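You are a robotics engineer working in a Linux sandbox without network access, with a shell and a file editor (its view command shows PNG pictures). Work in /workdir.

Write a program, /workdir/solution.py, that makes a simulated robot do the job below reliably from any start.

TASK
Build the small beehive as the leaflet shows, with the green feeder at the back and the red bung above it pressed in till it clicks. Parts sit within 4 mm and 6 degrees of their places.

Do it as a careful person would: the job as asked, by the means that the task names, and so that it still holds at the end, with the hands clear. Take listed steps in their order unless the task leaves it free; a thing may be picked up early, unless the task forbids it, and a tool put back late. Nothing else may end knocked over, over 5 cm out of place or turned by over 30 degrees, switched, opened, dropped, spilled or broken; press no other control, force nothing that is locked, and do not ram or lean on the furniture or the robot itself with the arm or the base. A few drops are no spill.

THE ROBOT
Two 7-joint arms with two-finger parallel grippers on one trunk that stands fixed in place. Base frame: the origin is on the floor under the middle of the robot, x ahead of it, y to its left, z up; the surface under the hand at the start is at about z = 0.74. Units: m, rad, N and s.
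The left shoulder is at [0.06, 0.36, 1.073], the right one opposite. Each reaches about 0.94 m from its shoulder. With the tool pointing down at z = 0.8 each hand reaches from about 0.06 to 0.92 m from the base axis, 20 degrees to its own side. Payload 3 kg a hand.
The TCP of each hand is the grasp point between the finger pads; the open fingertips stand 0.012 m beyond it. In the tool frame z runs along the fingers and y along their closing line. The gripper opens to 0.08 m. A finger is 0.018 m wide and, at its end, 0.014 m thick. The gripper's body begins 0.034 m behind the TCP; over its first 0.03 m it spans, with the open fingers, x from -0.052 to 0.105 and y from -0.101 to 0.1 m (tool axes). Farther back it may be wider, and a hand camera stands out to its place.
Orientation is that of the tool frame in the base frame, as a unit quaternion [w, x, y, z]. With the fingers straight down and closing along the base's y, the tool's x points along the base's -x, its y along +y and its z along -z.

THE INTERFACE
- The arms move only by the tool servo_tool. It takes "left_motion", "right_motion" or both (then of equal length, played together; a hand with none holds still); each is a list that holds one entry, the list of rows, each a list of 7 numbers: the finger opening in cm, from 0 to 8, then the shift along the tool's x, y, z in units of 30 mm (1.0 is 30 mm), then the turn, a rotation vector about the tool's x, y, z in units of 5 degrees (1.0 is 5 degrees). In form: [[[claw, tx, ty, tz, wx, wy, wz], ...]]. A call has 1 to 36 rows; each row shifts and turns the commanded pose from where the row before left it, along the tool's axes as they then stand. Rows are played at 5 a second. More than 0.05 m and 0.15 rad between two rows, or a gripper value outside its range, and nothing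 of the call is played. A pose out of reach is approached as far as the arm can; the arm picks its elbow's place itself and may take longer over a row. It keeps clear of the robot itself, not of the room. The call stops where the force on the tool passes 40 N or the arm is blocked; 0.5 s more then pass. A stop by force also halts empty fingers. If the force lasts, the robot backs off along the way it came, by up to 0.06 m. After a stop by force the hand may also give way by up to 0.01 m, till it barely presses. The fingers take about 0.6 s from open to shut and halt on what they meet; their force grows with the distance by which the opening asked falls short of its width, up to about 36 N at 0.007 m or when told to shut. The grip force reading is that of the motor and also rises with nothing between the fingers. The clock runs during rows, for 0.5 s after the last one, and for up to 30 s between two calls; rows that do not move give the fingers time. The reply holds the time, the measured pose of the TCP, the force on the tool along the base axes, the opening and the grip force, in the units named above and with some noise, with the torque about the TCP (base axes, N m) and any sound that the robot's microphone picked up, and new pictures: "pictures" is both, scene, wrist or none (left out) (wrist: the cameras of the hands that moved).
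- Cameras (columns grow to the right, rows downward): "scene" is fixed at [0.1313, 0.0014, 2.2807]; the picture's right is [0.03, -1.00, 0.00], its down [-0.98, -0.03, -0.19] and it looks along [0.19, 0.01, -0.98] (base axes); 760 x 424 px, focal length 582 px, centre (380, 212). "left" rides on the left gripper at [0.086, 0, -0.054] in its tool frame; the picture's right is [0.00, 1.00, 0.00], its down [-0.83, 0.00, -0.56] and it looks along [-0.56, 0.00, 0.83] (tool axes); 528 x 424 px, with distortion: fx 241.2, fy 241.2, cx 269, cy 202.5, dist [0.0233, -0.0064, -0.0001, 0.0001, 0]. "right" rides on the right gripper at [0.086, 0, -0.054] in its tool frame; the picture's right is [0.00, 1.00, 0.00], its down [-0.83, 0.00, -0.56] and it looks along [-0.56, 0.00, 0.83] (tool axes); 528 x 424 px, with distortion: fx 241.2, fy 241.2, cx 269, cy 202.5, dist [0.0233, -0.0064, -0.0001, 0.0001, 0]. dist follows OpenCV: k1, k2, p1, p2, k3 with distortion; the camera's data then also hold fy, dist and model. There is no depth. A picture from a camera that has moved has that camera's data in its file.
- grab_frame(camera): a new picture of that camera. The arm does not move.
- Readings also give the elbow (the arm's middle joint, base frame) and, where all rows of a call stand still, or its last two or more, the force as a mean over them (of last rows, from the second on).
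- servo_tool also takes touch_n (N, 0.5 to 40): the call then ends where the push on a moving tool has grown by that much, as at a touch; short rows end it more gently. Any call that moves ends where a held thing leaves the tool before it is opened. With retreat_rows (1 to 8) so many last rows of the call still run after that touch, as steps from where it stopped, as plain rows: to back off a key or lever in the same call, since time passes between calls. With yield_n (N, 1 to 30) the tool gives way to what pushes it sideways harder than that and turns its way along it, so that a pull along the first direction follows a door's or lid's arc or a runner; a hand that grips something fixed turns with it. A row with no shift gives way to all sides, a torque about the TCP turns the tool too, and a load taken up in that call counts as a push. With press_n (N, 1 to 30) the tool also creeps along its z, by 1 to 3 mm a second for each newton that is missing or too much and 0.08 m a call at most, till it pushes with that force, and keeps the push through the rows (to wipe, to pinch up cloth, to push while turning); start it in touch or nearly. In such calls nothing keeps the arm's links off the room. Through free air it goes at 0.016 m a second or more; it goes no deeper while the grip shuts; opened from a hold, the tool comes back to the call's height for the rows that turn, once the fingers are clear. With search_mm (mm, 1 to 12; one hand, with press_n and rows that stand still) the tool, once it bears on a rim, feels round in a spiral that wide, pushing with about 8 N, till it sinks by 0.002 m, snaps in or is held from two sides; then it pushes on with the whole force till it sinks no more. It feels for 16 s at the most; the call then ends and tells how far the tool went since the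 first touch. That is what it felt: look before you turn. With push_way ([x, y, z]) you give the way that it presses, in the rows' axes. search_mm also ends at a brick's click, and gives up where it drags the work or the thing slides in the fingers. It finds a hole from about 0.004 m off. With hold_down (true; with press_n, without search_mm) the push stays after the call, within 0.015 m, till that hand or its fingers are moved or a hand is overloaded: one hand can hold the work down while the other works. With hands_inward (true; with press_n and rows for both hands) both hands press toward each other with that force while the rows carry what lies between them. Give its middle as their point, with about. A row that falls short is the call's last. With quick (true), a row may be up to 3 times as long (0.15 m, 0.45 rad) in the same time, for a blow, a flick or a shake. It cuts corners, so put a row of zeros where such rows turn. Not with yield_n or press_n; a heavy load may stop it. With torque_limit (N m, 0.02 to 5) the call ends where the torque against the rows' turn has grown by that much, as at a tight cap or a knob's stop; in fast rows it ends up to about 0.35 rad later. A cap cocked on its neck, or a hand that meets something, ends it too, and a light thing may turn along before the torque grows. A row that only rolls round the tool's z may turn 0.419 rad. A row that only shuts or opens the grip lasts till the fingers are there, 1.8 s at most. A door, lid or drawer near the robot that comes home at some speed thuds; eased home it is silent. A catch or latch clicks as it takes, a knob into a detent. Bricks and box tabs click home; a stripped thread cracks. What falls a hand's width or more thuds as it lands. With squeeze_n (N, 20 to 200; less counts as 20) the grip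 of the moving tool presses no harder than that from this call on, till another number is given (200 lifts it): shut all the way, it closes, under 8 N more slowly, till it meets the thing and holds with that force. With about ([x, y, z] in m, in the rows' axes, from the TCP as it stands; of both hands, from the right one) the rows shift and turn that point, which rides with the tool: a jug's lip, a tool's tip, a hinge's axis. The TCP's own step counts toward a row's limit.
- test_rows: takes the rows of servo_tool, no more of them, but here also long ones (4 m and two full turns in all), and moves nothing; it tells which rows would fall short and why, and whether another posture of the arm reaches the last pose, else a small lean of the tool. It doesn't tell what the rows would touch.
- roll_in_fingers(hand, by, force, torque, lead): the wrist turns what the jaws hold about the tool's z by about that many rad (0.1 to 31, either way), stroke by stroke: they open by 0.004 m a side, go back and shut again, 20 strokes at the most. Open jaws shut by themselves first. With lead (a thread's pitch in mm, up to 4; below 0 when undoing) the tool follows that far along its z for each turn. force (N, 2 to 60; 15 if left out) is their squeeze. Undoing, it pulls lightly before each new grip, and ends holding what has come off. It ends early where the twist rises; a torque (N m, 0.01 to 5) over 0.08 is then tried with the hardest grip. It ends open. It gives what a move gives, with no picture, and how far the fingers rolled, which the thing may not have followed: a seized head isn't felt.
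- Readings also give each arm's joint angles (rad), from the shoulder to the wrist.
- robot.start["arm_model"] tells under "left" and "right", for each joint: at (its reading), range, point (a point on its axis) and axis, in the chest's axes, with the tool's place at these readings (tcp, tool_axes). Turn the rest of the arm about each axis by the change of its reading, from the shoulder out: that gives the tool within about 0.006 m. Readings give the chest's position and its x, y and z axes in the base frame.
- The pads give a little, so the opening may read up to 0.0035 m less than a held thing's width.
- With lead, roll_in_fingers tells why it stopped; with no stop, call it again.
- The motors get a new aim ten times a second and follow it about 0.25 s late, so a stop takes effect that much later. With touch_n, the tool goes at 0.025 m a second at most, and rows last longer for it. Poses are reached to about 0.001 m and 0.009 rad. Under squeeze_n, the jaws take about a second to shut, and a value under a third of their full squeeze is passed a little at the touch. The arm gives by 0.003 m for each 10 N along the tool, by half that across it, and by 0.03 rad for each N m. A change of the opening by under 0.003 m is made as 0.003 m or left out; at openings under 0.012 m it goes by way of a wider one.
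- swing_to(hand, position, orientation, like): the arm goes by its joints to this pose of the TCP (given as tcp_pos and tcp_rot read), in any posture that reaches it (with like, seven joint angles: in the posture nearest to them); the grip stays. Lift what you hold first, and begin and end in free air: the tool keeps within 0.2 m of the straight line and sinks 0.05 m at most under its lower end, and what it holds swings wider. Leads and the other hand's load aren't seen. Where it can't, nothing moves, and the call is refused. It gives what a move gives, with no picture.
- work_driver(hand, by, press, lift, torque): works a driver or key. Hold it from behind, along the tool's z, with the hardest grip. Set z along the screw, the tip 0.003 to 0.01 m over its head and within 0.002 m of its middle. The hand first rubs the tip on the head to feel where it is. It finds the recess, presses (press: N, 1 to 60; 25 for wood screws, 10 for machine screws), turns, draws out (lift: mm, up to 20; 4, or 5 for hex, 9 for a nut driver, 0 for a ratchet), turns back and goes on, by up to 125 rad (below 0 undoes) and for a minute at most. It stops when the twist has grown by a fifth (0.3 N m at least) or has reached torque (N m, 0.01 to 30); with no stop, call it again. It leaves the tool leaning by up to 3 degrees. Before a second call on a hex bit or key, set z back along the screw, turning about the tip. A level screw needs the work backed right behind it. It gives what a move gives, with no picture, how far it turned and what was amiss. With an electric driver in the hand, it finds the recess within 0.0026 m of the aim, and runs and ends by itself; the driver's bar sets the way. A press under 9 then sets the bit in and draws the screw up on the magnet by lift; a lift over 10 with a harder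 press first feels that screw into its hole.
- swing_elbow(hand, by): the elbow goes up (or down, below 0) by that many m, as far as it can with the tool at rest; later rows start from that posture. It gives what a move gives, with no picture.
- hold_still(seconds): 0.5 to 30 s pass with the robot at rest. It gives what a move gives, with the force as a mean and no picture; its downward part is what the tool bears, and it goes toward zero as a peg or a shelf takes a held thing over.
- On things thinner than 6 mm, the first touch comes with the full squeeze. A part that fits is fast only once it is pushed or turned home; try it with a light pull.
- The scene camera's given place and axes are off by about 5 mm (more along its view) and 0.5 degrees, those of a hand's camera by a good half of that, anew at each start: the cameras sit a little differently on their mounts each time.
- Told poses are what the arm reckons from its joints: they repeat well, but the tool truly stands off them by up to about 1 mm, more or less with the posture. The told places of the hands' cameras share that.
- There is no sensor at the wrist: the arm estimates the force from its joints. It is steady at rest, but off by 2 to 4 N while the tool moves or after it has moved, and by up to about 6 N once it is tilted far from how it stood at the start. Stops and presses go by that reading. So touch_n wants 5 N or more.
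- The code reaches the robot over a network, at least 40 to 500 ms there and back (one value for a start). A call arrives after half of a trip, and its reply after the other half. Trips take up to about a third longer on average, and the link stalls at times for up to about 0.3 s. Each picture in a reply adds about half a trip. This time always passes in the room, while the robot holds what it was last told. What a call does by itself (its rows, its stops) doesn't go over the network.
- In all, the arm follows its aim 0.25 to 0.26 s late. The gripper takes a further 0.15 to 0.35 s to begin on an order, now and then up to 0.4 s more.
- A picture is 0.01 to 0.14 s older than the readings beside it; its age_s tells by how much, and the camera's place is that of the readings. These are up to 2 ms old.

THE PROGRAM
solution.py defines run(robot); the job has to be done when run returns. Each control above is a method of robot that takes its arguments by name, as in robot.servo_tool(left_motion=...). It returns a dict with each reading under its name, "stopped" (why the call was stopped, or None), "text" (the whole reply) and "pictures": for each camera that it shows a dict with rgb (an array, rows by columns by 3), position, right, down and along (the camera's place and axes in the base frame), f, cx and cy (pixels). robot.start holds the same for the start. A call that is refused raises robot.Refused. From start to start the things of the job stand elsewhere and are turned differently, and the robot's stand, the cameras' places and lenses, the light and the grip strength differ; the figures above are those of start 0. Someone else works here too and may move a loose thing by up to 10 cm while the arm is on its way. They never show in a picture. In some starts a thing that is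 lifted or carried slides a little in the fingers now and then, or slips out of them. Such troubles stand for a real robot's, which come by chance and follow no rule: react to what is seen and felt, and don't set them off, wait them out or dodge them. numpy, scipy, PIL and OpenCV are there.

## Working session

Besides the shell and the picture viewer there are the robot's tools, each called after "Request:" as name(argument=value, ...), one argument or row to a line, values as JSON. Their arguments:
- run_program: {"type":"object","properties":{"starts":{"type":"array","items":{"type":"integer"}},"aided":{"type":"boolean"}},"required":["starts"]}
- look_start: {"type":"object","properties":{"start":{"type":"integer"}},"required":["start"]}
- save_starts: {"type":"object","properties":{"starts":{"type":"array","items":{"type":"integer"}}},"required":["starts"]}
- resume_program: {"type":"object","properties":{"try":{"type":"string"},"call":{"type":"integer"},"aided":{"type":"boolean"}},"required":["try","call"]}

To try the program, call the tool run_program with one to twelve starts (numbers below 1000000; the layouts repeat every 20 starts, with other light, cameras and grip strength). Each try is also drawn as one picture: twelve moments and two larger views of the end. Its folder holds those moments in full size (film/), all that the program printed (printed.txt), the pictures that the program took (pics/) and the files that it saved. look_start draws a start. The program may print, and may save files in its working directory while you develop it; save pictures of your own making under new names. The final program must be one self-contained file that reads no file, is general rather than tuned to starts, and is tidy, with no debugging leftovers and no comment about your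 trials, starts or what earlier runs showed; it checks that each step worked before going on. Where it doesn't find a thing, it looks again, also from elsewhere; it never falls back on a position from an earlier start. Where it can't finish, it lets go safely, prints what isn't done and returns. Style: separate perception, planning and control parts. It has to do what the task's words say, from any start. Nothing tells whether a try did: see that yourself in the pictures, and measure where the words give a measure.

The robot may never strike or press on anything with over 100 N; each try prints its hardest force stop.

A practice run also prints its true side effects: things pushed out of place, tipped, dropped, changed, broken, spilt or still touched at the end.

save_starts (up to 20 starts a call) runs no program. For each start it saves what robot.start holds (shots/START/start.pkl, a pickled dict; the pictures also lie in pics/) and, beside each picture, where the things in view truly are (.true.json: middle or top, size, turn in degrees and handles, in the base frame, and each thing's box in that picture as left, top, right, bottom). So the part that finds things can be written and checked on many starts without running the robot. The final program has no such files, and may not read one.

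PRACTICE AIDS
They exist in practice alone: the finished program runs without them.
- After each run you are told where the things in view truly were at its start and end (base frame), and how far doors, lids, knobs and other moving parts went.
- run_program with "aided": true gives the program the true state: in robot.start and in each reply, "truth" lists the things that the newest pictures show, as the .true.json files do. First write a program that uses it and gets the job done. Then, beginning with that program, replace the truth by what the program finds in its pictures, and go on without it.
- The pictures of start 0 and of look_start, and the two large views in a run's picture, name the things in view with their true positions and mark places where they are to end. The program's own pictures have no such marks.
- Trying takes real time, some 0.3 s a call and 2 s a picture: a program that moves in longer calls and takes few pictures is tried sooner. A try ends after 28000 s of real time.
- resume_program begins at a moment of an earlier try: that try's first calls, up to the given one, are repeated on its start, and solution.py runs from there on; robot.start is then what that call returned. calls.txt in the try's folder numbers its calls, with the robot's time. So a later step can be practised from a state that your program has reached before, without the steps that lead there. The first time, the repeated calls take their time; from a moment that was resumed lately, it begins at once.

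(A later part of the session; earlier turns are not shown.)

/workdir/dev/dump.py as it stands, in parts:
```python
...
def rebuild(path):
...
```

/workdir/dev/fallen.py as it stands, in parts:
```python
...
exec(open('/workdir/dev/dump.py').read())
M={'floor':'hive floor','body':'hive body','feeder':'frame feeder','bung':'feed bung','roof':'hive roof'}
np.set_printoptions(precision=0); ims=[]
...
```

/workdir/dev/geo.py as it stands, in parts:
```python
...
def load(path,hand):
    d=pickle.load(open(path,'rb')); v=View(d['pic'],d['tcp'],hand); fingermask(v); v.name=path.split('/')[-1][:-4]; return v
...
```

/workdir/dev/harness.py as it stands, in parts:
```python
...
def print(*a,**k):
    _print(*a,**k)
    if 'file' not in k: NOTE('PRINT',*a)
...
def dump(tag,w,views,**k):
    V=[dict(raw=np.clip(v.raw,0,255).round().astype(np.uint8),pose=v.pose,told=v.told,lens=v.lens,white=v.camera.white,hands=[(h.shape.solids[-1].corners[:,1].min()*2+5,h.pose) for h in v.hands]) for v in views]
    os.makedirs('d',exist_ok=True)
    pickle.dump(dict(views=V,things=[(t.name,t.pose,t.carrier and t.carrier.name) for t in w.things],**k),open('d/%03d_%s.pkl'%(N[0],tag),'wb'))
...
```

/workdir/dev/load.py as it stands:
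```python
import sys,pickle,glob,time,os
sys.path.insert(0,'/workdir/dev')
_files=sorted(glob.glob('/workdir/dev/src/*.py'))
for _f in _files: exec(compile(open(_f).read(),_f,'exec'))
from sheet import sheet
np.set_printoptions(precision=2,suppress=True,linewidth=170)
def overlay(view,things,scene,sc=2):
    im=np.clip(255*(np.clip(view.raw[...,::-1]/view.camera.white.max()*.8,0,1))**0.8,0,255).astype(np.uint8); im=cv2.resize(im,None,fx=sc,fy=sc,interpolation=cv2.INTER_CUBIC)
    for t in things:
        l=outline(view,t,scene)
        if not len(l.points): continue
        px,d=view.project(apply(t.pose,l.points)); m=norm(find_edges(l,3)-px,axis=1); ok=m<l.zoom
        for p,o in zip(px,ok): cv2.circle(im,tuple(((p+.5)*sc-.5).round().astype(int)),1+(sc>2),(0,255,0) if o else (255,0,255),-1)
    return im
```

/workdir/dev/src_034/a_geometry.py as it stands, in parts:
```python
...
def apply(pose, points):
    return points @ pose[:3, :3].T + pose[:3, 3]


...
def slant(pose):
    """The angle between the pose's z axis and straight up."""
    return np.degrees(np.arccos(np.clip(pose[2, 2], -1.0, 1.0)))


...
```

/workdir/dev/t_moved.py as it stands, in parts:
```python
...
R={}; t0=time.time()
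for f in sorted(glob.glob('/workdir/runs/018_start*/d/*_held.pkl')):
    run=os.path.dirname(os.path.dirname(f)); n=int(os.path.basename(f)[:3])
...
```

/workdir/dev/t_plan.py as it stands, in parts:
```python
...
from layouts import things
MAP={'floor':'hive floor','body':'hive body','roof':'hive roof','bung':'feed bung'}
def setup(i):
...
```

```bash
cd /workdir/dev; sed -n 1,330p src/c_perception.py
```

```text
# ==========================================================================================
# Perception
# ==========================================================================================

# Red, green and blue of an upward face of each material, the table's being 1.
COLOURS = {"table": (1.00, 1.00, 1.00), "white": (0.95, 0.95, 0.95), "hole": (0.60, 0.53, 0.43),
           "blue": (0.57, 0.76, 0.98), "pine": (1.15, 1.01, 0.82), "brown": (0.75, 0.52, 0.36),
           "red": (1.12, 0.57, 0.43), "crimson": (1.00, 0.50, 0.52), "green": (0.32, 0.58, 0.40),
           "slate": (0.38, 0.47, 0.45), "yellow": (1.25, 1.08, 0.33), "wax": (1.00, 0.75, 0.25),
           "cork": (0.85, 0.62, 0.40), "trough": (0.06, 0.11, 0.075), "dark": (0.10, 0.10, 0.08),
           "robot": (np.nan,) * 3}
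# Mixes of red, green and blue in which hue counts for more than brightness, as shadows come and go.
OPPONENT = np.array([[1, -1, 0], [0, -0.7, 0.7], [0.17, 0.17, 0.17]], np.float32)


def tint(colours):
    """Hue and its strength, whatever the brightness."""
    return colours[..., :2] / np.maximum(colours[..., 2:], 0.02)


class Camera:
    """What is learnt about a hand's camera: how it sits on its mount, how it sees the table."""

    def __init__(self):
        self.mount = np.eye(4)
        self.white = None

    def balance(self, views):
        """Takes the table's colour to be the commonest bright hue in pictures of the table."""
        pixels = np.vstack([view.raw[:260:4, 100:430:4].reshape(-1, 3) for view in views])
        pixels = pixels[pixels[:, 1] > max(np.median(pixels[:, 1]), 1)]
        hues = pixels[:, ::2] / pixels[:, 1:2]
        counts, *bins = np.histogram2d(*hues.T, bins=40, range=[(0.9, 1.3), (0.7, 1.1)])
        commonest = np.unravel_index(cv2.GaussianBlur(counts, (0, 0), 1.5).argmax(), counts.shape)
        hue = [edges[index] + 0.005 for edges, index in zip(bins, commonest)]
        self.white = np.median(pixels[norm(hues - hue, axis=1) < 0.04], axis=0)

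    def colours(self, materials, upward):
        """The colours to expect of faces whose normals have this upward part (NaN on the robot)."""
        plain = np.array([COLOURS[material] for material in materials]).reshape(-1, 3)
        shade = 0.55 + 0.45 * np.clip(upward, 0, 1)
        return np.minimum(plain * shade[:, None], 253 / self.white) @ OPPONENT.T


class View:
    """One picture, freed of distortion, with the camera's pose and the hands at that moment."""

    def __init__(self, picture, camera, hands):
        """The first of the hands is the one that carries the camera."""
        self.camera, self.hands = camera, hands
        self.told = shift(*1000 * np.array(picture["position"]))
        axes = np.array([picture["right"], picture["down"], picture["along"]]).T
        self.told[:3, :3] = Rotation.from_matrix(axes).as_matrix()
        self.pose = self.told @ camera.mount
        self.lens = np.array([[picture["f"], 0, picture["cx"]],
                              [0, picture.get("fy", picture["f"]), picture["cy"]], [0, 0, 1]])
        self.size = picture["rgb"].shape[1::-1]
        maps = cv2.initUndistortRectifyMap(self.lens, np.array(picture.get("dist", [0.0] * 5)),
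                                           None, self.lens, self.size, cv2.CV_32FC1)
        smooth = cv2.GaussianBlur(picture["rgb"].astype(np.float32), (0, 0), 0.7)
        self.raw = cv2.remap(smooth, *maps, cv2.INTER_CUBIC, borderMode=cv2.BORDER_REPLICATE)
        self._likeness = {}

    def project(self, points):
        """The pixels and depths of points."""
        seen = apply(inv(self.pose), points) @ self.lens.T
        return seen[:, :2] / np.maximum(seen[:, 2:], 1e-3), seen[:, 2]

    def cast(self, things, pixels):
        rays = np.c_[pixels, np.ones(len(pixels))] @ inv(self.lens).T @ self.pose[:3, :3].T
        return cast([*self.hands, *things], self.pose[:3, 3], rays)

    @cached_property
    def opponent(self):
        return (self.raw / self.camera.white).astype(np.float32) @ OPPONENT.T

    @cached_property
    def unhidden(self):
        """1 where no hand is in the way."""
        columns, rows = np.meshgrid(*(np.arange(1.5, side, 4) for side in self.size))
        free = np.isinf(self.cast([], np.c_[columns.ravel(), rows.ravel()])[0])
        return cv2.resize(free.reshape(rows.shape).astype(np.float32), self.size)

    def likeness(self, material):
        """How much each pixel looks like an upward face of the material, from 0 to 1."""
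        if material not in self._likeness:
            wanted = self.camera.colours([material], [1.0])[0]
            hue, strength = self.opponent[..., :2], norm(wanted[:2])
            misfit = (np.log(np.maximum(self.opponent[..., 2] / wanted[2], 0.01)) / 0.35) ** 2
            if material == "table":
                misfit += (norm(hue, axis=2) / 0.025) ** 2
            else:
                along = hue @ wanted[:2] / strength
                across = hue @ (wanted[1], -wanted[0]) / strength
                misfit += ((np.log(np.maximum(along / strength, 0.01)) / 0.4) ** 2
                           + (across / (0.012 + 0.12 * strength)) ** 2)
            self._likeness[material] = (np.exp(-misfit / 2) * self.unhidden).astype(np.float32)
        return self._likeness[material]


def top_templates(group, cell):
    """The group from above about its first thing's middle, as {(material, height): kernel}.

    A kernel is positive on the material and negative in a band round it.
    """
    middle, fine = group[0].middle, 3
    half = int(max(norm(t.middle - middle) + t.shape.radius for t in group) / cell) + 4
    side = 2 * half + 1
    steps = (np.arange(side * fine) - (side * fine - 1) / 2) * cell / fine
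    xs, ys = np.meshgrid(steps, steps)
    height, material = from_above(group, xs.ravel() + middle[0], ys.ravel() + middle[1])
    height = np.maximum(height, 0).reshape(xs.shape).astype(np.float32)
    material = material.reshape(xs.shape)

    def grown(image, by):
        return cv2.dilate(image, cv2.getStructuringElement(
            cv2.MORPH_ELLIPSE, (2 * int(by * fine / cell) + 1,) * 2))

    in_the_open = height > grown(height, 16) - 40
    names = [name for name in set(material[in_the_open]) - {"table", "hole", "trough", "dark"}
             if np.sum(in_the_open & (material == name)) * (cell / fine) ** 2 > 200]
    kernels = {}
    for name in names:
        inside = in_the_open & (material == name)
        spread = grown(height * inside, 9)
        band = (spread > 0) & (material != name)
        weights = (inside / inside.sum() - band / band.sum()) * fine ** 2 / len(names)
        levels = 6 * np.round(np.where(inside, height, spread) / 6)
        for level in np.unique(levels[inside]):
            kernels[name, level] = cv2.resize((weights * (levels == level)).astype(np.float32),
                                              (side, side), interpolation=cv2.INTER_AREA)
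    return kernels


def layer(views, images, corner, cell, size):
    """A level map from the corner on: the mean of what the views' images hold for each place."""
    total, weight = 0.0, 0.3
    grid = shift(*corner) @ np.diag([cell, cell, 1.0, 1.0])
    for view, image in zip(views, images):
        to_picture = view.lens @ (inv(view.pose) @ grid)[:3, [0, 1, 3]]
        ahead = np.add.outer(np.arange(size[1]) * to_picture[2, 1],
                             np.arange(size[0]) * to_picture[2, 0]) + to_picture[2, 2] > 0
        value, unhidden = (
            ahead * cv2.warpPerspective(each, to_picture, size,
                                        flags=cv2.INTER_LINEAR | cv2.WARP_INVERSE_MAP)
            for each in (image, view.unhidden))
        total, weight = total + value, weight + unhidden
    return (total / weight).astype(np.float32)


def search(group, views, area, count=3, cell=3.0):
    """The likeliest slides and turns of the group, with its middle in (x0, y0, x1, y1).

    Returns (score, motion) pairs, the best first.
    """
    kernels = top_templates(group, cell)
    side = len(next(iter(kernels.values())))
    corner = np.array(area[:2]) - side // 2 * cell
    size = tuple(int(extent / cell) + side for extent in np.subtract(area[2:], area[:2]))
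    layers = {(material, level): layer(views, [view.likeness(material) for view in views],
                                       (*corner, level), cell, size) for material, level in kernels}
    period = group[0].shape.period if slant(group[0].pose) < 10 else 360
    angles = np.arange(0, max(period, 1), min(15, np.degrees(5 / (side * cell / 2))))
    best, best_angle = -np.inf, 0.0
    for angle in angles:
        turning = cv2.getRotationMatrix2D((side // 2, side // 2), -angle, 1.0)
        score = sum(cv2.matchTemplate(layers[key], cv2.warpAffine(kernel, turning, (side, side)),
                                      cv2.TM_CCORR) for key, kernel in kernels.items())
        best_angle = np.where(score > best, angle, best_angle)
        best = np.maximum(score, best)
    found = []
    for _ in range(count):
        row, column = np.unravel_index(best.argmax(), best.shape)
        place = shift(area[0] + column * cell, area[1] + row * cell)
        found.append((best[row, column],
                      place @ turn(z=best_angle[row, column]) @ shift(*-group[0].middle[:2])))
        cv2.circle(best, (int(column), int(row)), int(20 / cell), -1.0, -1)
    return found


class Unexplained:
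    """Where views show a shape's colours though the scene has no such colours there."""

    STEP = 2

    def __init__(self, shape, views, scene):
        self.shape, self.views = shape, views
        self.points, self.normals, materials = (each[:300] for each in shape.skin)
        self.materials, self.kinds = np.unique(materials, return_inverse=True)
        self.depths, self.gains = zip(*(self._weigh(view, scene) for view in views))

    def _weigh(self, view, scene):
        """The scene's depth, and how much better each material explains a pixel than the scene."""
        seen = tint(view.opponent[::self.STEP, ::self.STEP])
        pixels = self.STEP * np.indices(seen.shape[:2])[::-1].reshape(2, -1).T
        depth, expected, _ = (each.reshape(seen.shape[:2]) for each in view.cast(scene, pixels))
        misfits = {}
        for material in {*expected.ravel(), *self.materials}:
            wanted = tint(view.camera.colours([material], [0.7]))[0]
            tolerance = 0.1 + norm(wanted) / 4
            misfits[material] = np.minimum(norm(seen - wanted, axis=2) / tolerance, 2)
        as_it_is = sum(np.where(expected == name, misfit, 0) for name, misfit in misfits.items())
        gains = np.nan_to_num([as_it_is - misfits[material] for material in self.materials])
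        gains[:, [0, -1]] = gains[:, :, [0, -1]] = 0
        return depth, gains.astype(np.float32)

    def spots(self, area, table, on_table, count=2, cell=6.0):
        """Places above the area (x0, y0, x1, y1) where all views agree on the boldest colour.

        High places count only over usable table, which leaves out the pictures on the leaflet.
        """
        boldness = norm(tint(self.views[0].camera.colours(self.materials, [0.7])), axis=1)
        boldest = np.argmax(boldness * np.bincount(self.kinds))
        images = [cv2.resize(np.maximum(gains[boldest], -0.5), view.size)
                  for view, gains in zip(self.views, self.gains)]
        size = tuple(int(extent / cell) + 1 for extent in np.subtract(area[2:], area[:2]))
        heights = table + np.arange(cell, 210, cell)
        votes = np.array([layer(self.views, images, (*area[:2], z), cell, size) for z in heights])
        votes = gaussian_filter(np.maximum(votes, 0) ** 3, self.shape.radius / cell / 3)
        places = np.array([*area[:2], heights[0]]) + cell * np.indices(votes.shape)[::-1].T
        votes = votes.T * (on_table(places) | (places[..., 2] < table + 30))
        for _ in range(count):
            spot = places[np.unravel_index(votes.argmax(), votes.shape)]
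            votes[norm(places - spot, axis=3) < self.shape.radius] = 0
            yield spot

    def explained(self, turns, middles):
        """How much the shape would explain at each of these turns and places of its middle."""
        total, points = 0.0, self.points - self.shape.middle
        for view, depths, gains in zip(self.views, self.depths, self.gains):
            to_eye = np.einsum("pij,pi->pj", turns, view.pose[:3, 3] - middles)
            to_picture = view.lens @ view.pose[:3, :3].T @ turns
            seen = (points - to_eye[:, None]) @ to_picture.transpose(0, 2, 1)
            depth = np.maximum(seen[..., 2], 20)
            column, row = (
                np.clip(seen[..., axis] / depth / self.STEP + 0.5, 0, side - 1).astype(int)
                for axis, side in enumerate(depths.shape[::-1]))
            facing = np.maximum(to_eye @ self.normals.T - np.sum(points * self.normals, axis=1), 0)
            total += np.sum(gains[self.kinds, row, column] * facing / depth
                            * (depth < depths[row, column] + 4), axis=1)
        return total

    def poses(self, spot, table, count=10):
        """Poses near the spot, turned any way, in which the shape explains most; the best first."""
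        chance, radius = np.random.default_rng(0), self.shape.radius
        corners = self.shape.corners - self.shape.middle

        def best_of(turns, middles, rivals):
            middles[:, 2] = np.maximum(middles[:, 2], table - (turns[:, 2] @ corners.T).min(axis=1))
            scores = self.explained(turns, middles).reshape(-1, rivals)
            best = scores.argmax(axis=1) + rivals * np.arange(len(scores))
            return turns[best], middles[best], scores.max(axis=1)

        turns = Rotation.from_quat(chance.normal(size=(300 * count, 4))).as_matrix()
        middles = spot + chance.normal(0, radius / 5, (len(turns), 3))
        turns, middles, _ = best_of(turns, middles, 300)
        for spread in np.geomspace(0.3, 0.02, 40):
            steps = chance.normal(0, spread, (count, 40, 6))
            steps[:, 0] = 0
            steps = steps.reshape(-1, 6)
            turns, middles, scores = best_of(
                Rotation.from_rotvec(steps[:, 3:]).as_matrix() @ np.repeat(turns, 40, axis=0),
                np.repeat(middles, 40, axis=0) + steps[:, :3] * radius / 2, 40)
        poses = np.array([shift(*middle) for middle in middles])
        poses[:, :3, :3] = turns
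        return [pose @ shift(*-self.shape.middle) for pose in poses[np.argsort(-scores)]]


# Points on a thing's edges (in its own frame) that a view should show. For each: the axis that
# the edge runs along, the direction across it in the picture, the steps in colour and in tint that
# way, whether it is near the camera, and how much wider to search for that.
Outline = namedtuple("Outline", "view thing points axis across step tint_step near zoom")


def outline(view, thing, scene):
    points, ways = thing.shape.edge_points
    pixels, depth = view.project(apply(thing.pose, points))
    along = view.project(apply(thing.pose, points + ways))[0] - pixels
    length = norm(along, axis=1)
    thinned = np.arange(len(points)) * 0.618 % 1 < length / 2
    keep = np.flatnonzero((depth > 20) & thinned & (length * depth > 0.25 * view.lens[0, 0])
                          & np.all((pixels > 9) & (pixels < np.subtract(view.size, 10)), axis=1))
    keep = keep[view.cast(scene, pixels[keep])[0] > depth[keep] - 0.7]
    across = along[keep, ::-1] * (-1, 1) / length[keep, None]
    beside = pixels[keep] + across * np.array([-1.6, -0.05, 0.05, 1.6])[:, None, None]
    far, material, upward = view.cast(scene, beside.reshape(-1, 2))
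    colours = view.camera.colours(material, upward).reshape(4, -1, 3)
    far = np.minimum(far, 1e4)
    far, material, upward = (each.reshape(4, -1) for each in (far, material, upward))
    step, wide_step = colours[2] - colours[1], colours[3] - colours[0]
    contrast = norm(step, axis=1)
    relief = (abs(far[2] - far[1]) > 2) | (abs(upward[2] - upward[1]) > 0.2)
    near = depth[keep] < 170
    use = np.where(near, (relief | (contrast > 0.09)) & np.isfinite(contrast)
                   & (material[0] == material[1]) & (material[2] == material[3]),
                   (contrast > 0.09) & (norm(wide_step - step, axis=1) < 0.4 * contrast))
    return Outline(view, thing, *(each[use] for each in (
        points[keep], np.abs(ways[keep]).argmax(axis=1), across, step,
        tint(colours[2]) - tint(colours[1]), near, np.clip(150 / depth[keep], 1, 3))))


def pad_outline(view):
    """The plain edges of the rubber pads on the camera's own hand, opened wide."""
    ends = np.array([[(8.8, 43, 9.1), (8.8, 47.8, 9.1)], [(-8.8, 43.5, -5.9), (-8.8, 47, -5.9)],
                     [(8.8, 49.3, 7), (8.8, 49.3, -4)]])
    ends = np.vstack([ends, ends * (1, -1, 1)])
    points = np.linspace(ends[:, 0], ends[:, 1], 6, axis=1).reshape(-1, 3)
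    hand, count = view.hands[0], len(points)
    first, last = (view.project(apply(hand.pose, ends[:, end]))[0] for end in (0, 1))
    across = (last - first)[:, ::-1] * (-1, 1) / norm(last - first, axis=1, keepdims=True)
    return Outline(view, hand, points, np.zeros(count, int), np.repeat(across, 6, axis=0),
                   np.zeros((count, 3)), np.zeros((count, 2)), np.ones(count, bool), np.ones(count))


def find_edges(line, reach):
    """For each point of the outline, the pixel of the matching edge within reach (or NaN).

    From afar an edge must show the expected step in colour. Close up, the hand's shadow
    decides which side is the brighter, so there only the tint must not step the wrong way.
    """
    pixels, _ = line.view.project(apply(line.thing.pose, line.points))
    offsets = np.arange(-reach - 1, reach + 1.1, 0.5)
    across = line.across * line.zoom[:, None]
    profile = 0.0
    for aside in (-1.2, 0, 1.2):
        at = (pixels + aside * across[:, ::-1] * (1, -1))[:, None]
        at = (at + across[:, None] * offsets[:, None]).astype(np.float32)
        profile = profile + cv2.remap(line.view.opponent, at, None, cv2.INTER_CUBIC,
```

```bash
cd /workdir/dev; sed -n 330,645p src/c_perception.py; cat dump.py
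```

```text
        profile = profile + cv2.remap(line.view.opponent, at, None, cv2.INTER_CUBIC,
                                      borderMode=cv2.BORDER_REPLICATE) / 3
    slope, near = profile[:, 2:] - profile[:, :-2], line.near[:, None]
    size = np.where(near, 0.15, norm(line.step, axis=1, keepdims=True))
    rise = np.where(near, norm(slope, axis=2), np.einsum("ijk,ik->ij", slope, line.step) / size)
    before, here, after = rise[:, :-2], rise[:, 1:-1], rise[:, 2:]
    tinted = np.einsum("ijk,ik->ij", tint(profile[:, 4:]) - tint(profile[:, :-4]), line.tint_step)
    agreement = np.where(near, tinted >= 0.1 * np.sum(line.tint_step ** 2, axis=1)[:, None] - 1e-3,
                         here / (norm(slope[:, 1:-1], axis=2) + 1e-9))
    peak = (here >= before) & (here > after) & (here > 0.006 + 0.045 * size) & (agreement > 0.5)
    offsets = offsets[2:-2]
    merit = (peak * np.sqrt(np.clip(here / size, 0, 0.3)) * agreement ** 2
             * np.exp(-(offsets / reach) ** 2))
    chosen = np.arange(len(pixels)), merit.argmax(axis=1)
    bend = np.minimum(before[chosen] - 2 * here[chosen] + after[chosen], -1e-9)
    distance = offsets[chosen[1]] + 0.25 * (before[chosen] - after[chosen]) / bend
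    return pixels + across * np.where(merit[chosen] > 0, distance, np.nan)[:, None]


class Freedom:
    """Things or views that may move together, about their frames, by about so much."""

    def __init__(self, movers, frames, leeway):
        self.frames = dict(zip(movers, frames))
        self.leeway = np.array(leeway, float)
        self.used = np.zeros(6)

    def move(self, step):
        self.used += step
        for mover, frame in self.frames.items():
            mover.pose = frame @ motion(step) @ inv(frame) @ mover.pose


def together(group, leeway, frame=None):
    return Freedom(group, [group[0].pose if frame is None else frame] * len(group), leeway)


def each_alike(views, mm, degrees):
    return Freedom(views, [view.pose for view in views], [mm] * 3 + [degrees] * 3)


def edge_equations(line, edges, freedoms):
    """How far the outline lies off the edges found, and how that changes with the freedoms."""
    view, seen = line.view, ~np.isnan(edges[:, 0])
    points = apply(line.thing.pose, line.points[seen])
    across = line.across[seen] / line.zoom[seen, None]
    pixels, depth = view.project(points)
    gradient = np.c_[across, -np.sum(across * pixels, axis=1)] @ view.lens / depth[:, None]
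    gradient = gradient @ view.pose[:3, :3].T
    slopes = np.zeros((len(points), len(freedoms), 6))
    for index, freedom in enumerate(freedoms):
        for mover, sign in ((line.thing, 1), (view, -1)):
            if mover in freedom.frames:
                frame = freedom.frames[mover]
                local = gradient @ frame[:3, :3]
                slopes[:, index] += sign * np.c_[
                    local, np.radians(np.cross(apply(inv(frame), points), local))]
    return np.sum(across * (pixels - edges[seen]), axis=1), slopes.reshape(-1, 6 * len(freedoms))


def outlines(things, views, scene):
    lines = (outline(view, thing, scene) for view, thing in product(views, things))
    return [line for line in lines if len(line.points)]


def align(lines, freedoms, reach):
    """Uses the freedoms to lay the outlines on the edges within reach of them."""
    stiffness = np.concatenate([freedom.leeway for freedom in freedoms]) ** -2
    for _ in range(2):
        edges = [find_edges(line, reach) for line in lines]
        for tolerance in (reach / 2, reach / 3, reach / 5):
            matrix = np.diag(stiffness)
            pull = stiffness * np.concatenate([freedom.used for freedom in freedoms])
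            for line, found in zip(lines, edges):
                miss, slopes = edge_equations(line, found, freedoms)
                weighted = slopes.T / (1 + (miss / tolerance) ** 2) / (1 + (reach / 8) ** 2)
                matrix += weighted @ slopes
                pull += weighted @ miss
            for freedom, step in zip(freedoms, np.linalg.solve(matrix, -pull).reshape(-1, 6)):
                freedom.move(step)


def fit(scene, views, freedoms, reaches=(8, 4, 2.5)):
    """Aligns all things of the scene that have a freedom, from coarse to fine."""
    things = [thing for thing in scene if any(thing in freedom.frames for freedom in freedoms)]
    for reach in reaches:
        align(outlines(things, views, scene), freedoms, reach)


def support(lines):
    """The share of the outlines that the pictures show where they should be.

    Short edges count for more than their length, so that a slide along the long ones shows.
    """
    shown, expected = 0.0, 1.5
    for line in lines:
        pixels, _ = line.view.project(apply(line.thing.pose, line.points))
        miss = norm(find_edges(line, 3) - pixels, axis=1)
        weights = np.bincount(line.axis)[line.axis] ** -0.5
        shown += weights[miss < line.zoom].sum()
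        expected += weights.sum()
    return shown / expected


def best_guess(group, guesses, movers, refine, head_start=0.02):
    """Refines the group from each guess (a motion) and leaves the movers as the best one did.

    `refine` returns the support that it reached. The first guess is the expected one: another
    must beat it by the head start.
    """
    start = best = [mover.pose for mover in movers]
    best_support, to_beat = 0.0, -1.0
    for number, guess in enumerate(guesses):
        for mover, pose in zip(movers, start):
            mover.pose = guess @ pose if mover in group else pose
        shown = refine()
        if shown > to_beat:
            best_support, best = shown, [mover.pose for mover in movers]
            to_beat = shown + (0.01 if number else head_start)
        if to_beat > 0.97:
            break
    for mover, pose in zip(movers, best):
        mover.pose = pose
    return best_support


def about(frame, step):
    """The step, given in the frame's axes, as a motion in the base frame."""
    return frame @ step @ inv(frame)


class World:
    """What is believed about the table and the things on it, and how pictures correct that."""

    AREA = (200.0, -620.0, 1020.0, 760.0)
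    CELL = 5.0
    FOUND = 0.5

    def __init__(self):
        self.table = 740.0
        self.usable = None
        self.things = []

    def all_but(self, excepted):
        return [thing for thing in self.things if thing not in excepted]

    def group(self, thing):
        """Everything that slides with the thing, the one that stands on the table first."""
        root = thing.carrier or thing
        return [root] + [other for other in self.things if other.carrier is root]

    def discover(self, groups, views):
        """Finds the groups anywhere on the table and, with them, how the cameras are mounted.

        Returns the things that the pictures do not bear out.
        """
        for group in groups:
            _, move = search(group, views, self.AREA, count=1)[0]
            for thing in group:
                thing.pose = move @ thing.pose
        self.things = [thing for group in groups for thing in group]
        self.calibrate(views)
        self.trace_table(views)
        return [group[0] for group in groups
                if not self.locate(group[0], views, None, either_way=True)
                and not self.locate(group[0], views, 2000, either_way=True)]

    def calibrate(self, views):
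        """Fits the cameras' mounts to the things far off and to the hands' own pads close by."""
        mounts = {view.camera: each_alike([v for v in views if v.camera is view.camera], 3, 0.3)
                  for view in views}
        height = together(self.things, (0.01, 0.01, 1.5, 0.01, 0.01, 0.01), shift(550, 0, 740))
        freedoms = [height, *mounts.values(),
                    *(together([view, view.hands[0]], [0.6] * 3 + [0.05] * 3) for view in views),
                    *(self.sliding(thing) for thing in self.things if not thing.carrier)]
        fit(self.things, views, freedoms, reaches=(8, 4))
        for reach in (5, 3, 2.5):
            align(outlines(self.things, views, self.things) + [pad_outline(view) for view in views],
                  freedoms, reach)
        self.table += height.used[2]
        for camera, freedom in mounts.items():
            camera.mount = camera.mount @ motion(freedom.used)

    def trace_table(self, views):
        """Maps where things can stand: the bare table, the known things and the gaps between."""
        def within(distance, cells):
            return distance_transform_edt(~cells) * self.CELL < distance

        size = tuple(self._cells(np.array([self.AREA[2:]]))[0])
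        likeness = layer(views, [view.likeness("table") for view in views],
                         (*self.AREA[:2], self.table), self.CELL, size)
        patches, _ = label(binary_opening(likeness > 0.35, np.ones((7, 7))))
        taken = np.zeros(likeness.shape, np.uint8)
        for thing in self.things:
            corners = self._cells(apply(thing.pose, thing.shape.corners))
            cv2.fillConvexPoly(taken, cv2.convexHull(corners), 1)
        bare = (patches > 0) & np.isin(patches, patches[within(35, taken > 0)])
        self.usable = ~within(70, ~within(70, bare | (taken > 0)))

    def _cells(self, points):
        inside = np.clip(points[..., :2], self.AREA[:2], self.AREA[2:])
        return ((inside - self.AREA[:2]) / self.CELL).astype(np.int32)

    def on_table(self, points):
        """Which of the points lie over usable table."""
        cells = self._cells(points)
        return np.pad(self.usable, (0, 1))[cells[..., 1], cells[..., 0]]

    def shove(self, root, pose):
        """Notes that a thing, with all that sits in it, has come to this pose."""
        move = pose @ inv(root.pose)
        for thing in self.group(root):
            thing.pose = move @ thing.pose

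    @contextmanager
    def supposing(self, root, pose):
        """For the while, the thing is taken to have come to this pose."""
        before = root.pose
        self.shove(root, pose)
        try:
            yield
        finally:
            self.shove(root, before)

    def sliding(self, thing):
        """The freedom of the thing's group to slide and turn on the table."""
        group = self.group(thing)
        spin = 10 if group[0].shape.period or slant(group[0].pose) > 10 else 0.01
        return together(group, (20, 20, 0.4, 0.15, 0.15, spin), shift(*group[0].middle))

    def play(self, thing):
        """The freedoms of the thing's group on the table and of its members in their seats."""
        return [self.sliding(thing),
                *(together([rider], (0.5, 0.5, 0.2, 0.2, 0.2, 0.3), shift(*rider.middle))
                  for rider in self.group(thing)[1:])]

    def levelled(self, pose):
        """The pose standing flat on the table."""
        return shift(*pose[:2, 3], self.table) @ turn(z=bearing(pose[:2, 0]))

    def _area(self, thing, radius):
        return np.clip(np.add.outer([-radius, radius], thing.middle[:2]),
                       self.AREA[:2], self.AREA[2:]).ravel()

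    def locate(self, thing, views, radius, either_way=False):
        """Corrects the place of the thing's group, searching that far round; True if it is seen."""
        group = self.group(thing)
        root, before = group[0], [t.pose for t in group]
        guesses = [np.eye(4)]
        if radius:
            found = search(group, views, self._area(root, radius))
            guesses += [move for score, move in found if score > 0.05]
        if root.shape.period == 360 and slant(root.pose) < 10:
            half_turn = about(shift(*root.middle), turn(z=180))
            guesses += [move @ half_turn for move in guesses[0 if either_way else 1:]]
        guesses = self._distinct(root, guesses)
        shown = self._best_fit(group, guesses, views, lambda: self.play(thing))
        if shown < self.FOUND:
            for member, pose in zip(group, before):
                member.pose = pose
        return shown >= self.FOUND

    def support(self, things, views):
        return support(outlines(things, views, self.things))

    def _best_fit(self, group, guesses, views, freedoms, head_start=0.02, possible=lambda: True):
        def refine():
            fit(self.things, views, freedoms())
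            return self.support(group, views) if possible() else 0.0

        return best_guess(group, guesses, self.things, refine, head_start)

    @staticmethod
    def _distinct(root, guesses):
        """The guesses turned, where the shape allows it, as little as possible; no two alike."""
        kept = []
        for guess in guesses:
            same = [guess @ about(root.pose, symmetry) for symmetry in root.shape.symmetries()]
            guess = max(same, key=lambda move: np.trace(move[:3, :3]))
            steps = [offset(other @ root.pose, guess @ root.pose) for other in kept]
            if all(norm(step[:3]) > 6 or (root.shape.period and norm(step[3:]) > 5)
                   for step in steps):
                kept.append(guess)
        return kept

    def measure_hive(self, floor, views):
        """Fits the hive afresh to close views, each but the first of which may be a little off.

        Returns its support; if that is poor, the hive is left as it was.
        """
        group = self.group(floor)
        before = [thing.pose for thing in group]
        self.shove(floor, self.levelled(floor.pose))
        for part in group[1:]:
            part.pose = part.home if part.seated else part.pose
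        freedoms = [*self.play(floor), *(each_alike([view], 1.2, 0.2) for view in views[1:])]
        fit(self.things, views, freedoms, reaches=(5, 2.5, 2.5))
        shown = self.support(group, views)
        if shown < self.FOUND:
            for thing, pose in zip(group, before):
                thing.pose = pose
        return shown

    def has_moved(self, thing, view):
        """Whether a view from afar shows the thing's group well off its believed place."""
        group = self.group(thing)
        before = [member.pose for member in group]
        shown = self._best_fit(group, [np.eye(4)], [view], lambda: self.play(thing))
        moved = shown < 0.25 or norm(offset(before[0], group[0].pose)) > 6
        for member, pose in zip(group, before):
            member.pose = pose
        return moved

    def measure_grip(self, part, tool, views, slips=(), turns=()):
        """Fits the held part, which may have slid down in the fingers; returns its support.

"""rebuild the world of a perception dump; usage: dump.py out cols scale files..."""
exec(open('/workdir/dev/load.py').read())
def rebuild(path):
    d=pickle.load(open(path,'rb')); w=World()
    groups,todo=kit(740.); allt=[t for g in groups for t in g]
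    names=[t[0] for t in d['things']]
    pool=list(allt); w.things=[]
    for n,p,c in d['things']:
        t=next(t for t in pool if t.name==n); pool.remove(t); t.pose=p; w.things.append(t)
    for t,(n,p,c) in zip(w.things,d['things']): t.carrier=c and next(x for x in w.things if x.name==c)
    V=[]
    for v in d['views']:
        o=View.__new__(View); o.camera=Camera(); o.camera.white=v['white']; o.raw=v['raw'].astype(np.float32); o.pose=v['pose']; o.told=v['told']; o.lens=v['lens']; o.size=o.raw.shape[1::-1]; o._likeness={}
        o.hands=[Thing('hand',hand_shape(round(abs(a)-29*2 if 0 else handw(a))),p) for a,p in v['hands']]
        V.append(o)
    return w,V,w.things[d['i']],d
def handw(a):  # a = 2*min y of last solid + 5
    return a
if __name__=='__main__':
    ims=[]
    for f in sys.argv[2:]:
        w,V,t,d=rebuild(f)
        for v in V:
            im=overlay(v,list({*w.group(t),t,*(w.group(t.receiver) if getattr(t,'receiver',None) and 'loc' not in f else [])}),w.things)
            px,_=v.project(t.middle[None]); c=np.clip(px[0]*2 if v is not V[0] or "held" not in f else np.array([528,300]),(320,260),(1056-320,848-260)).astype(int)
            im=im[c[1]-260:c[1]+260,c[0]-320:c[0]+320].copy(); cv2.putText(im,os.path.basename(f),(5,20),0,.6,(0,255,255),2); ims.append(im)
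    n=int(sys.argv[1])
    while len(ims)%n: ims.append(ims[0]*0)
    cv2.imwrite('/workdir/v/a.png',np.vstack([np.hstack(ims[i:i+n]) for i in range(0,len(ims),n)]))
```

```bash
cd /workdir/dev; cat > t_tilt.py <<'E'
"""held dumps: support as function of tilt in the fingers"""
import sys; _a=sys.argv[1:]; __name__='x'
exec(open('/workdir/dev/dump.py').read())
run=_a[0]; H={h[0]:h for h in pickle.load(open('/workdir/runs/'+run+'/hist.pkl','rb'))}
for n in map(int,_a[1:]):
    w,V,t,d=rebuild('/workdir/runs/%s/d/%03d_held.pkl'%(run,n)); tool=d['tool']
    T=[x for k in (n-1,n) for x in H[k][2].get('truth',[]) if x['name'].endswith(t.name)]
    x=min(T,key=lambda x:norm(np.array(x['centre'])*1000-t.middle)); c=np.array(x['centre'])*1000
    g=inv(tool)@t.pose
    print(n,'in hand tilt %.1f'%np.degrees(np.arcsin(g[0,2])),'tool lean %.1f'%(180-slant(tool)),'slant %.1f'%slant(t.pose),'true',{k:v for k,v in x.items() if k in('tilt','size')},'true mid in tool',apply(inv(tool),c),'believed',apply(inv(tool),t.middle))
E
python t_tilt.py 039_start220 172 177 182 187 190 193 196; python dump.py 3 ../runs/039_start220/d/{172,177,182,187,193,196}_held.pkl
```

```text
172 in hand tilt 0.1 tool lean 0.0 slant 0.1 true {'size': [0.129, 0.015, 0.086], 'tilt': 0} true mid in tool [ 0.14 -0.49 42.7 ] believed [-0.79  0.19 42.51]
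177 in hand tilt -0.0 tool lean 0.3 slant 0.4 true {'size': [0.129, 0.015, 0.086], 'tilt': 0} true mid in tool [-0.59  0.27 49.4 ] believed [ 1.06  0.01 43.17]
182 in hand tilt 2.1 tool lean 0.1 slant 2.0 true {'size': [0.129, 0.015, 0.086], 'tilt': 0} true mid in tool [-0.26 -0.75 49.4 ] believed [-0.48 -0.06 43.87]
187 in hand tilt 4.3 tool lean 2.1 slant 2.1 true {'size': [0.129, 0.015, 0.086], 'tilt': 1} true mid in tool [-0.84 -0.15 49.7 ] believed [-2.02 -0.04 44.48]
190 in hand tilt 5.8 tool lean 3.6 slant 2.3 true {'size': [0.129, 0.015, 0.086], 'tilt': 0} true mid in tool [-3.31 -0.06 49.69] believed [-3.28 -0.14 44.93]
193 in hand tilt 6.2 tool lean 5.8 slant 0.4 true {'size': [0.129, 0.015, 0.086], 'tilt': 2} true mid in tool [-2.9  -0.61 50.06] believed [-3.44 -0.1  45.25]
196 in hand tilt 7.6 tool lean 5.7 slant 1.9 true {'size': [0.129, 0.015, 0.086], 'tilt': 0} true mid in tool [-4.41  0.23 49.71] believed [-4.75  0.07 45.6 ]
```

View /workdir/v/a.png

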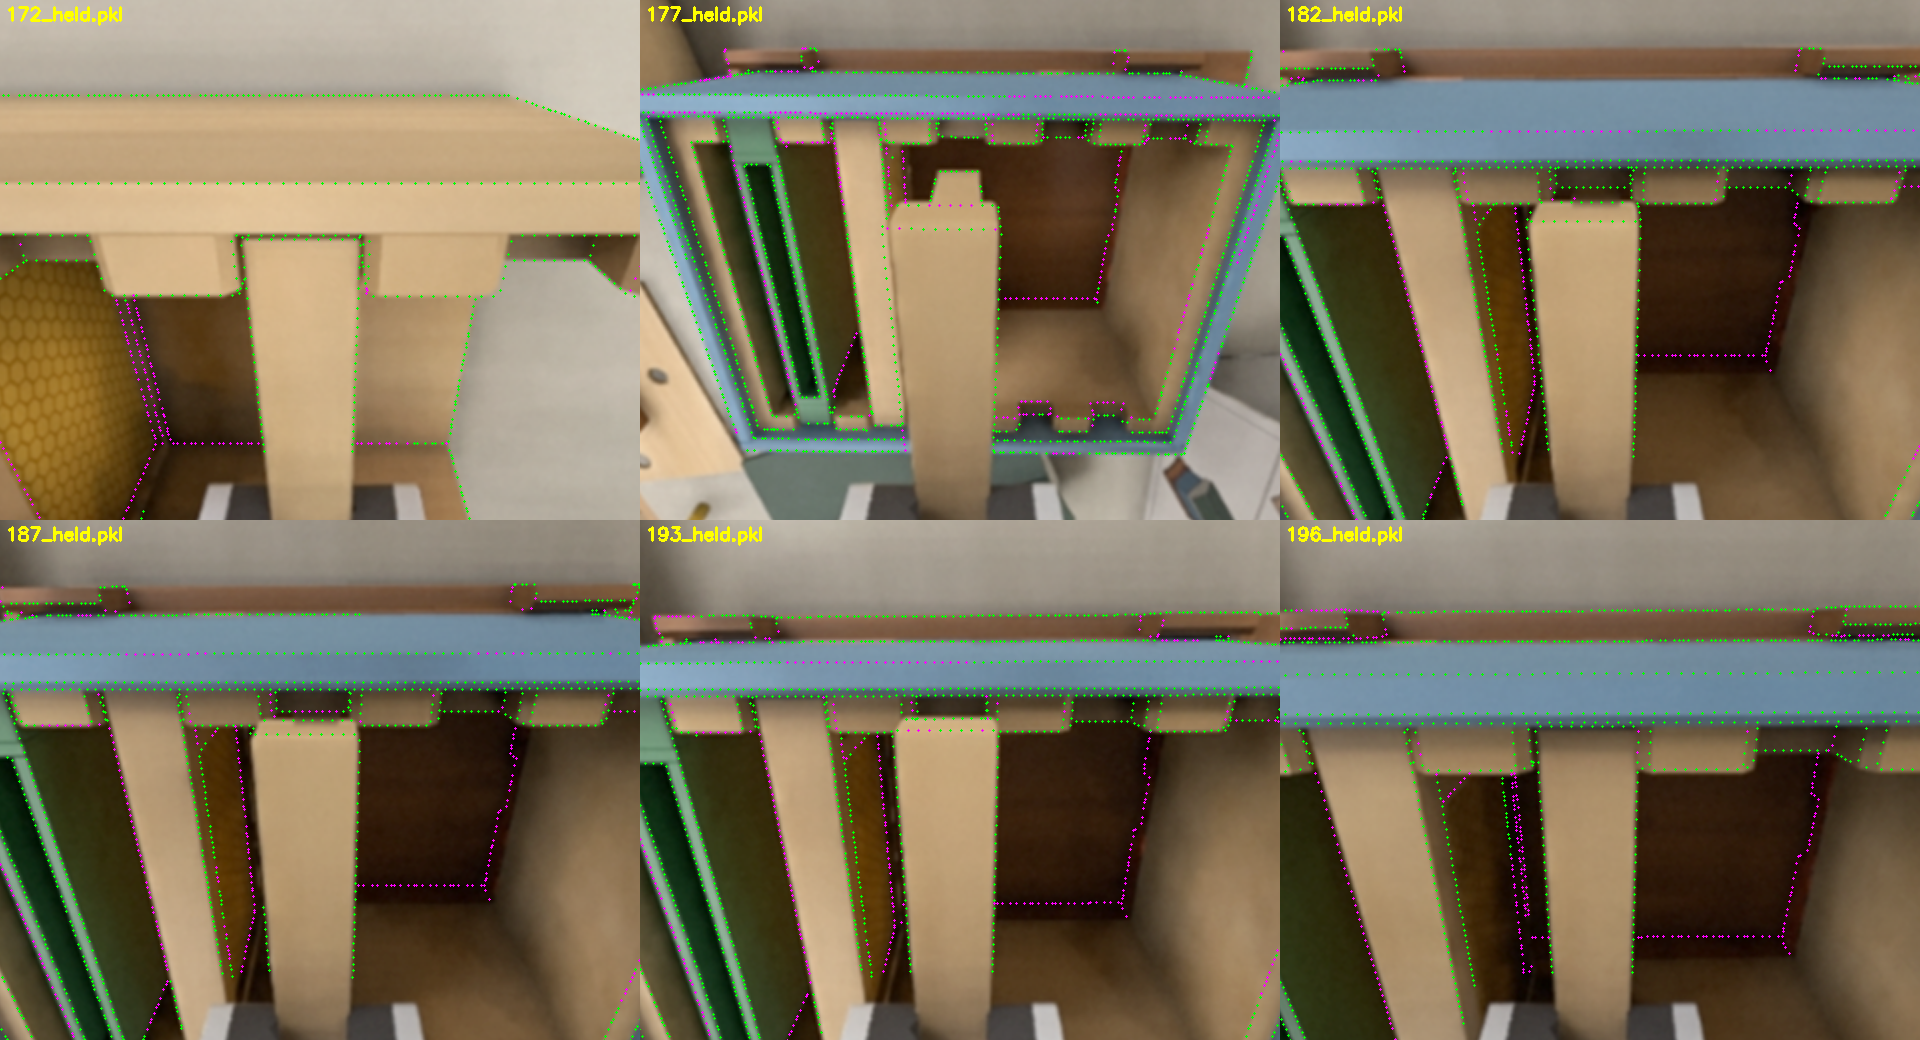

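```bash
cd /workdir/dev; cat > t_slide.py <<'E'
"""held dumps: true slide in the fingers against believed"""
import sys; _a=sys.argv[1:]; __name__='x'
exec(open('/workdir/dev/dump.py').read())
M={'floor':'hive floor','body':'hive body','feeder':'frame feeder','bung':'feed bung','roof':'hive roof'}
out=[]
for run in _a:
    try: H={h[0]:h for h in pickle.load(open(run+'/hist.pkl','rb'))}
    except Exception: continue
    for f in sorted(glob.glob(run+'/d/*_held.pkl')):
        n=int(os.path.basename(f)[:3]); d=pickle.load(open(f,'rb')); name,pose,_=d['things'][d['i']]
        T=[x for k in (n-1,n) if k in H for x in H[k][2].get('truth',[]) if x['name']==M.get(name,name)]
        if not T: continue
        if 'P' not in globals(): P={t.name:t for g in kit(740.)[0] for t in g}
        mid=apply(pose,P[name].shape.middle); x=min(T,key=lambda x:norm(np.array(x['centre'])*1000-mid)); c=np.array(x['centre'])*1000
        if norm(c-mid)>20: continue
        e=(c-mid)@d['tool'][:3,:3]; e0=(c-apply(d['before'][d['i']],P[name].shape.middle))@d['tool'][:3,:3]
        out.append((f,name,e0,e,mid[2],x.get('tilt')))
pickle.dump(out,open('slide.pkl','wb'))
for name in sorted({o[1] for o in out}):
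    E=np.array([o[3] for o in out if o[1]==name]); print(name,len(E),'err median',np.median(E,0),'p90',np.percentile(abs(E),90,0))
for f,name,e0,e,z,tl in out:
    if abs(e0[2])>2.8 or abs(e[2])>2.8: print(f[8:].replace('_held.pkl','').replace('/d/',' '),name[:8],'before',e0,'after',e,'z %.0f'%z,tl)
E
python t_slide.py ../runs/02* ../runs/03[45]* ../runs/039* ../runs/01[5-8]* | cut -c1-130
```

```text
Traceback (most recent call last):
  File "/workdir/dev/t_slide.py", line 16, in <module>
    e=(c-mid)@d['tool'][:3,:3]; e0=(c-apply(d['before'][d['i']],P[name].shape.middle))@d['tool'][:3,:3]
                                            ~^^^^^^^^^^
KeyError: 'before'
```

```bash
cd /workdir/dev; sed -i "s/        if not T: continue/        if not T or 'before' not in d: continue/" t_slide.py; python t_slide.py ../runs/02* ../runs/03[45]* ../runs/039* ../runs/01[5-8]* | cut -c1-130
```

```text
body 174 err median [0.56 0.05 0.24] p90 [1.24 0.92 1.15]
bung 140 err median [ 0.38 -0.   -0.07] p90 [1.47 0.76 0.97]
comb frame 670 err median [0.61 0.01 0.01] p90 [1.66 0.9  1.31]
crown board 169 err median [ 0.4  -0.05  0.09] p90 [1.48 0.8  0.84]
entrance block 219 err median [ 0.4   0.01 -0.24] p90 [1.58 0.89 1.3 ]
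feeder 165 err median [0.39 0.   0.4 ] p90 [1.32 0.98 1.31]
frame stand 14 err median [0.45 0.58 0.01] p90 [0.84 0.89 0.69]
queen cage 146 err median [-0.34 -0.   -0.4 ] p90 [2.07 0.73 1.43]
roof 133 err median [-0.03  0.   -0.46] p90 [1.93 0.94 1.06]
020_start14 189 comb fra before [ 0.56 -0.22  3.2 ] after [-0.17 -0.07  2.33] z 955 0
020_start16 088 entrance before [-0.86  0.23 12.46] after [-2.9   0.72  4.78] z 810 9
020_start16 093 entrance before [-2.73  0.69  3.97] after [-0.8   0.42  1.5 ] z 814 7
020_start16 141 body before [-0.15  0.19  4.67] after [-0.8  -0.21  0.14] z 861 1
020_start16 194 comb fra before [5.81 0.04 2.92] after [1.96 0.63 1.45] z 931 6
020_start16 222 comb fra before [-0.26  0.4   3.15] after [-0.1   0.54  2.28] z 955 0
020_start16 302 comb fra before [-4.52  0.22 -1.47] after [-6.06  0.09 -5.84] z 857 2
020_start18 241 comb fra before [-4.92  0.08  1.59] after [0.55 0.46 5.53] z 887 0
020_start18 243 comb fra before [ 0.43 -0.21  5.5 ] after [-0.08 -0.09  5.22] z 882 7
020_start18 271 comb fra before [-4.65 -0.62 -1.15] after [-4.23 -0.53 -4.31] z 861 1
020_start2 127 feeder before [ 0.84  0.01 10.38] after [0.56 0.09 1.39] z 853 0
020_start2 289 crown bo before [ 1.01 -0.23  4.13] after [ 1.35 -0.17  0.86] z 922 1
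020_start2 452 roof before [-0.58  0.39  3.96] after [-0.84  0.32  0.26] z 952 0
020_start6 067 entrance before [-1.93  0.42  7.08] after [-1.24  0.68  7.45] z 818 90
020_start6 077 entrance before [-1.2   0.52  3.97] after [-1.31  0.    4.1 ] z 816 90
020_start6 087 entrance before [-0.54  0.35  2.93] after [-0.78  0.05  3.58] z 815 90
020_start6 168 entrance before [-0.9  -0.23  5.36] after [-0.97  0.33 -3.65] z 809 90
020_start6 180 entrance before [-4.13  1.11  2.04] after [-4.9   0.83 -7.1 ] z 808 90
020_start6 182 entrance before [-4.33  0.81 -7.09] after [ -5.64   0.64 -12.08] z 813 90
020_start6 187 entrance before [ -4.37   0.21 -14.24] after [ -5.94   0.47 -13.66] z 817 90
020_start9 103 feeder before [1.31 0.22 5.98] after [ 1.15  0.27 -1.2 ] z 947 0
020_start9 218 comb fra before [1.92 0.47 5.62] after [1.27 0.56 0.08] z 951 0
021_start109 150 comb fra before [ 0.25 -0.03  4.63] after [0.41 0.09 1.08] z 953 0
021_start113 097 body before [0.6  0.91 5.52] after [0.87 0.26 1.1 ] z 863 0
021_start115 114 feeder before [0.12 0.36 3.24] after [0.69 0.56 2.59] z 957 0
021_start115 185 comb fra before [-0.39 -0.16  4.17] after [0.04 0.11 3.5 ] z 955 0
021_start115 188 comb fra before [ 0.64 -0.19  3.4 ] after [ 1.71 -0.26  2.96] z 847 0
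021_start115 209 comb fra before [-0.02 -0.33  5.15] after [ 0.11 -0.15  4.97] z 956 0
021_start115 212 comb fra before [0.3  0.03 4.77] after [2.13 0.14 4.2 ] z 860 0
021_start115 239 crown bo before [0.98 0.3  4.67] after [0.7  0.43 0.55] z 921 1
028_start6 493 comb fra before [2.45 0.02 3.02] after [2.3  0.06 3.03] z 860 3
034_start200 230 crown bo before [ 1.03 -1.02  6.98] after [ 1.6  -0.68  0.33] z 918 1
034_start200 381 roof before [-1.33 -0.61  5.86] after [-0.02 -0.49  0.18] z 947 0
034_start206 080 body before [ 0.32 -0.9   5.92] after [ 0.01 -0.16  0.47] z 862 0
034_start206 106 feeder before [1.63 0.82 3.67] after [1.24 1.14 0.61] z 955 0
034_start206 153 comb fra before [1.82 0.64 7.44] after [1.06 0.9  1.83] z 952 1
034_start206 231 crown bo before [-0.28 -0.43  4.25] after [ 0.2  -0.21  0.78] z 922 0
034_start211 151 comb fra before [-0.99 -0.96  0.57] after [-0.1  -0.87 -3.83] z 952 0
034_start211 154 comb fra before [ 0.24 -1.04 -3.35] after [-1.24 -1.05 -3.08] z 844 0
035_start209 153 feeder before [-0.03  0.21  2.95] after [1.56 0.2  2.73] z 860 0
035_start209 293 comb fra before [0.65 0.05 3.04] after [ 0.57 -0.89 -0.96] z 1008 45
035_start209 460 roof before [ 0.31 -0.87  5.37] after [ 0.06 -0.93 -0.65] z 948 1
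035_start213 082 entrance before [ 5.14  1.17 18.  ] after [ 5.26  1.15 17.8 ] z 1037 45
035_start213 189 feeder before [1.03 0.5  3.15] after [ 0.68 -0.12  2.13] z 955 1
035_start214 143 entrance before [-4.88  0.01  9.2 ] after [-2.71  0.47  3.48] z 1030 45
035_start214 559 bung before [-1.    0.74 -1.14] after [ 0.53  0.61 -3.38] z 747 180
035_start217 538 queen ca before [-2.08 -0.63 -3.51] after [-6.84 -0.61 -6.52] z 1019 34
035_start217 546 queen ca before [-2.08 -0.48 -2.94] after [-1.99 -0.45 -2.33] z 938 13
035_start217 551 queen ca before [-1.4   0.08 -3.37] after [-2.07  0.22 -3.06] z 938 15
035_start217 556 queen ca before [-2.4   0.26 -3.28] after [-2.8   0.46 -2.73] z 938 16
035_start217 566 queen ca before [-2.12  0.35 -3.09] after [-2.79  0.42 -3.02] z 937 18
035_start217 571 queen ca before [-2.02  0.05 -3.4 ] after [-2.44  0.03 -3.61] z 937 19
035_start217 576 queen ca before [-2.95  0.41 -3.49] after [-3.07  0.31 -3.55] z 938 20
039_start220 104 body before [-0.09 -0.06  6.57] after [ 0.14 -0.92  0.39] z 860 1
039_start220 153 comb fra before [ 0.37 -0.25  5.79] after [-0.61 -0.06  2.1 ] z 953 0
039_start220 177 comb fra before [-0.21  0.27  7.12] after [-1.66  0.26  6.22] z 955 0
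039_start220 182 comb fra before [-1.32 -0.76  6.23] after [ 0.22 -0.69  5.53] z 882 0
039_start220 187 comb fra before [-0.36 -0.09  5.83] after [ 1.18 -0.11  5.22] z 882 1
039_start220 190 comb fra before [-1.28 -0.02  5.21] after [-0.02  0.08  4.76] z 849 0
039_start220 193 comb fra before [ 0.38 -0.47  5.13] after [ 0.53 -0.51  4.81] z 883 2
039_start220 196 comb fra before [-0.97  0.33  4.46] after [0.34 0.16 4.11] z 848 0
039_start224 099 body before [1.26 0.18 6.8 ] after [1.07 0.45 1.28] z 862 0
039_start224 149 comb fra before [0.35 0.17 4.81] after [ 0.31 -0.17  4.24] z 955 0
039_start224 152 comb fra before [-0.7  -0.49  4.54] after [ 0.76 -0.72  4.26] z 848 0
039_start237 335 queen ca before [-1.6   0.89 -1.06] after [ -1.96   0.88 -10.37] z 873 1
018_start10 236 crown bo before [0.96 0.17 4.76] after [1.95 0.08 0.48] z 919 0
018_start12 101 feeder before [ 0.07 -0.11  0.  ] after [-1.7   0.19 -3.19] z 790 0
018_start17 198 comb fra before [ 1.12 -0.46 -0.1 ] after [ 2.54  0.14 -3.88] z 954 1
018_start17 203 comb fra before [ 3.91  0.14 -3.66] after [ 3.32 -0.16 -3.09] z 883 0
018_start17 208 comb fra before [ 3.91  0.13 -3.71] after [ 3.25  0.65 -2.9 ] z 883 1
018_start2 104 feeder before [1.52 0.2  3.72] after [1.66 0.63 2.68] z 861 1
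018_start2 142 comb fra before [ 0.6  -0.16  7.53] after [1.34 0.2  0.65] z 950 1
018_start5 148 comb fra before [1.09 0.3  5.8 ] after [1.06 0.54 1.02] z 952 1
018_start6 153 comb fra before [-0.23  0.41  3.19] after [0.98 0.34 1.17] z 954 1
018_start6 352 roof before [-0.42  0.27  3.09] after [-0.5   0.09 -0.61] z 950 0
```

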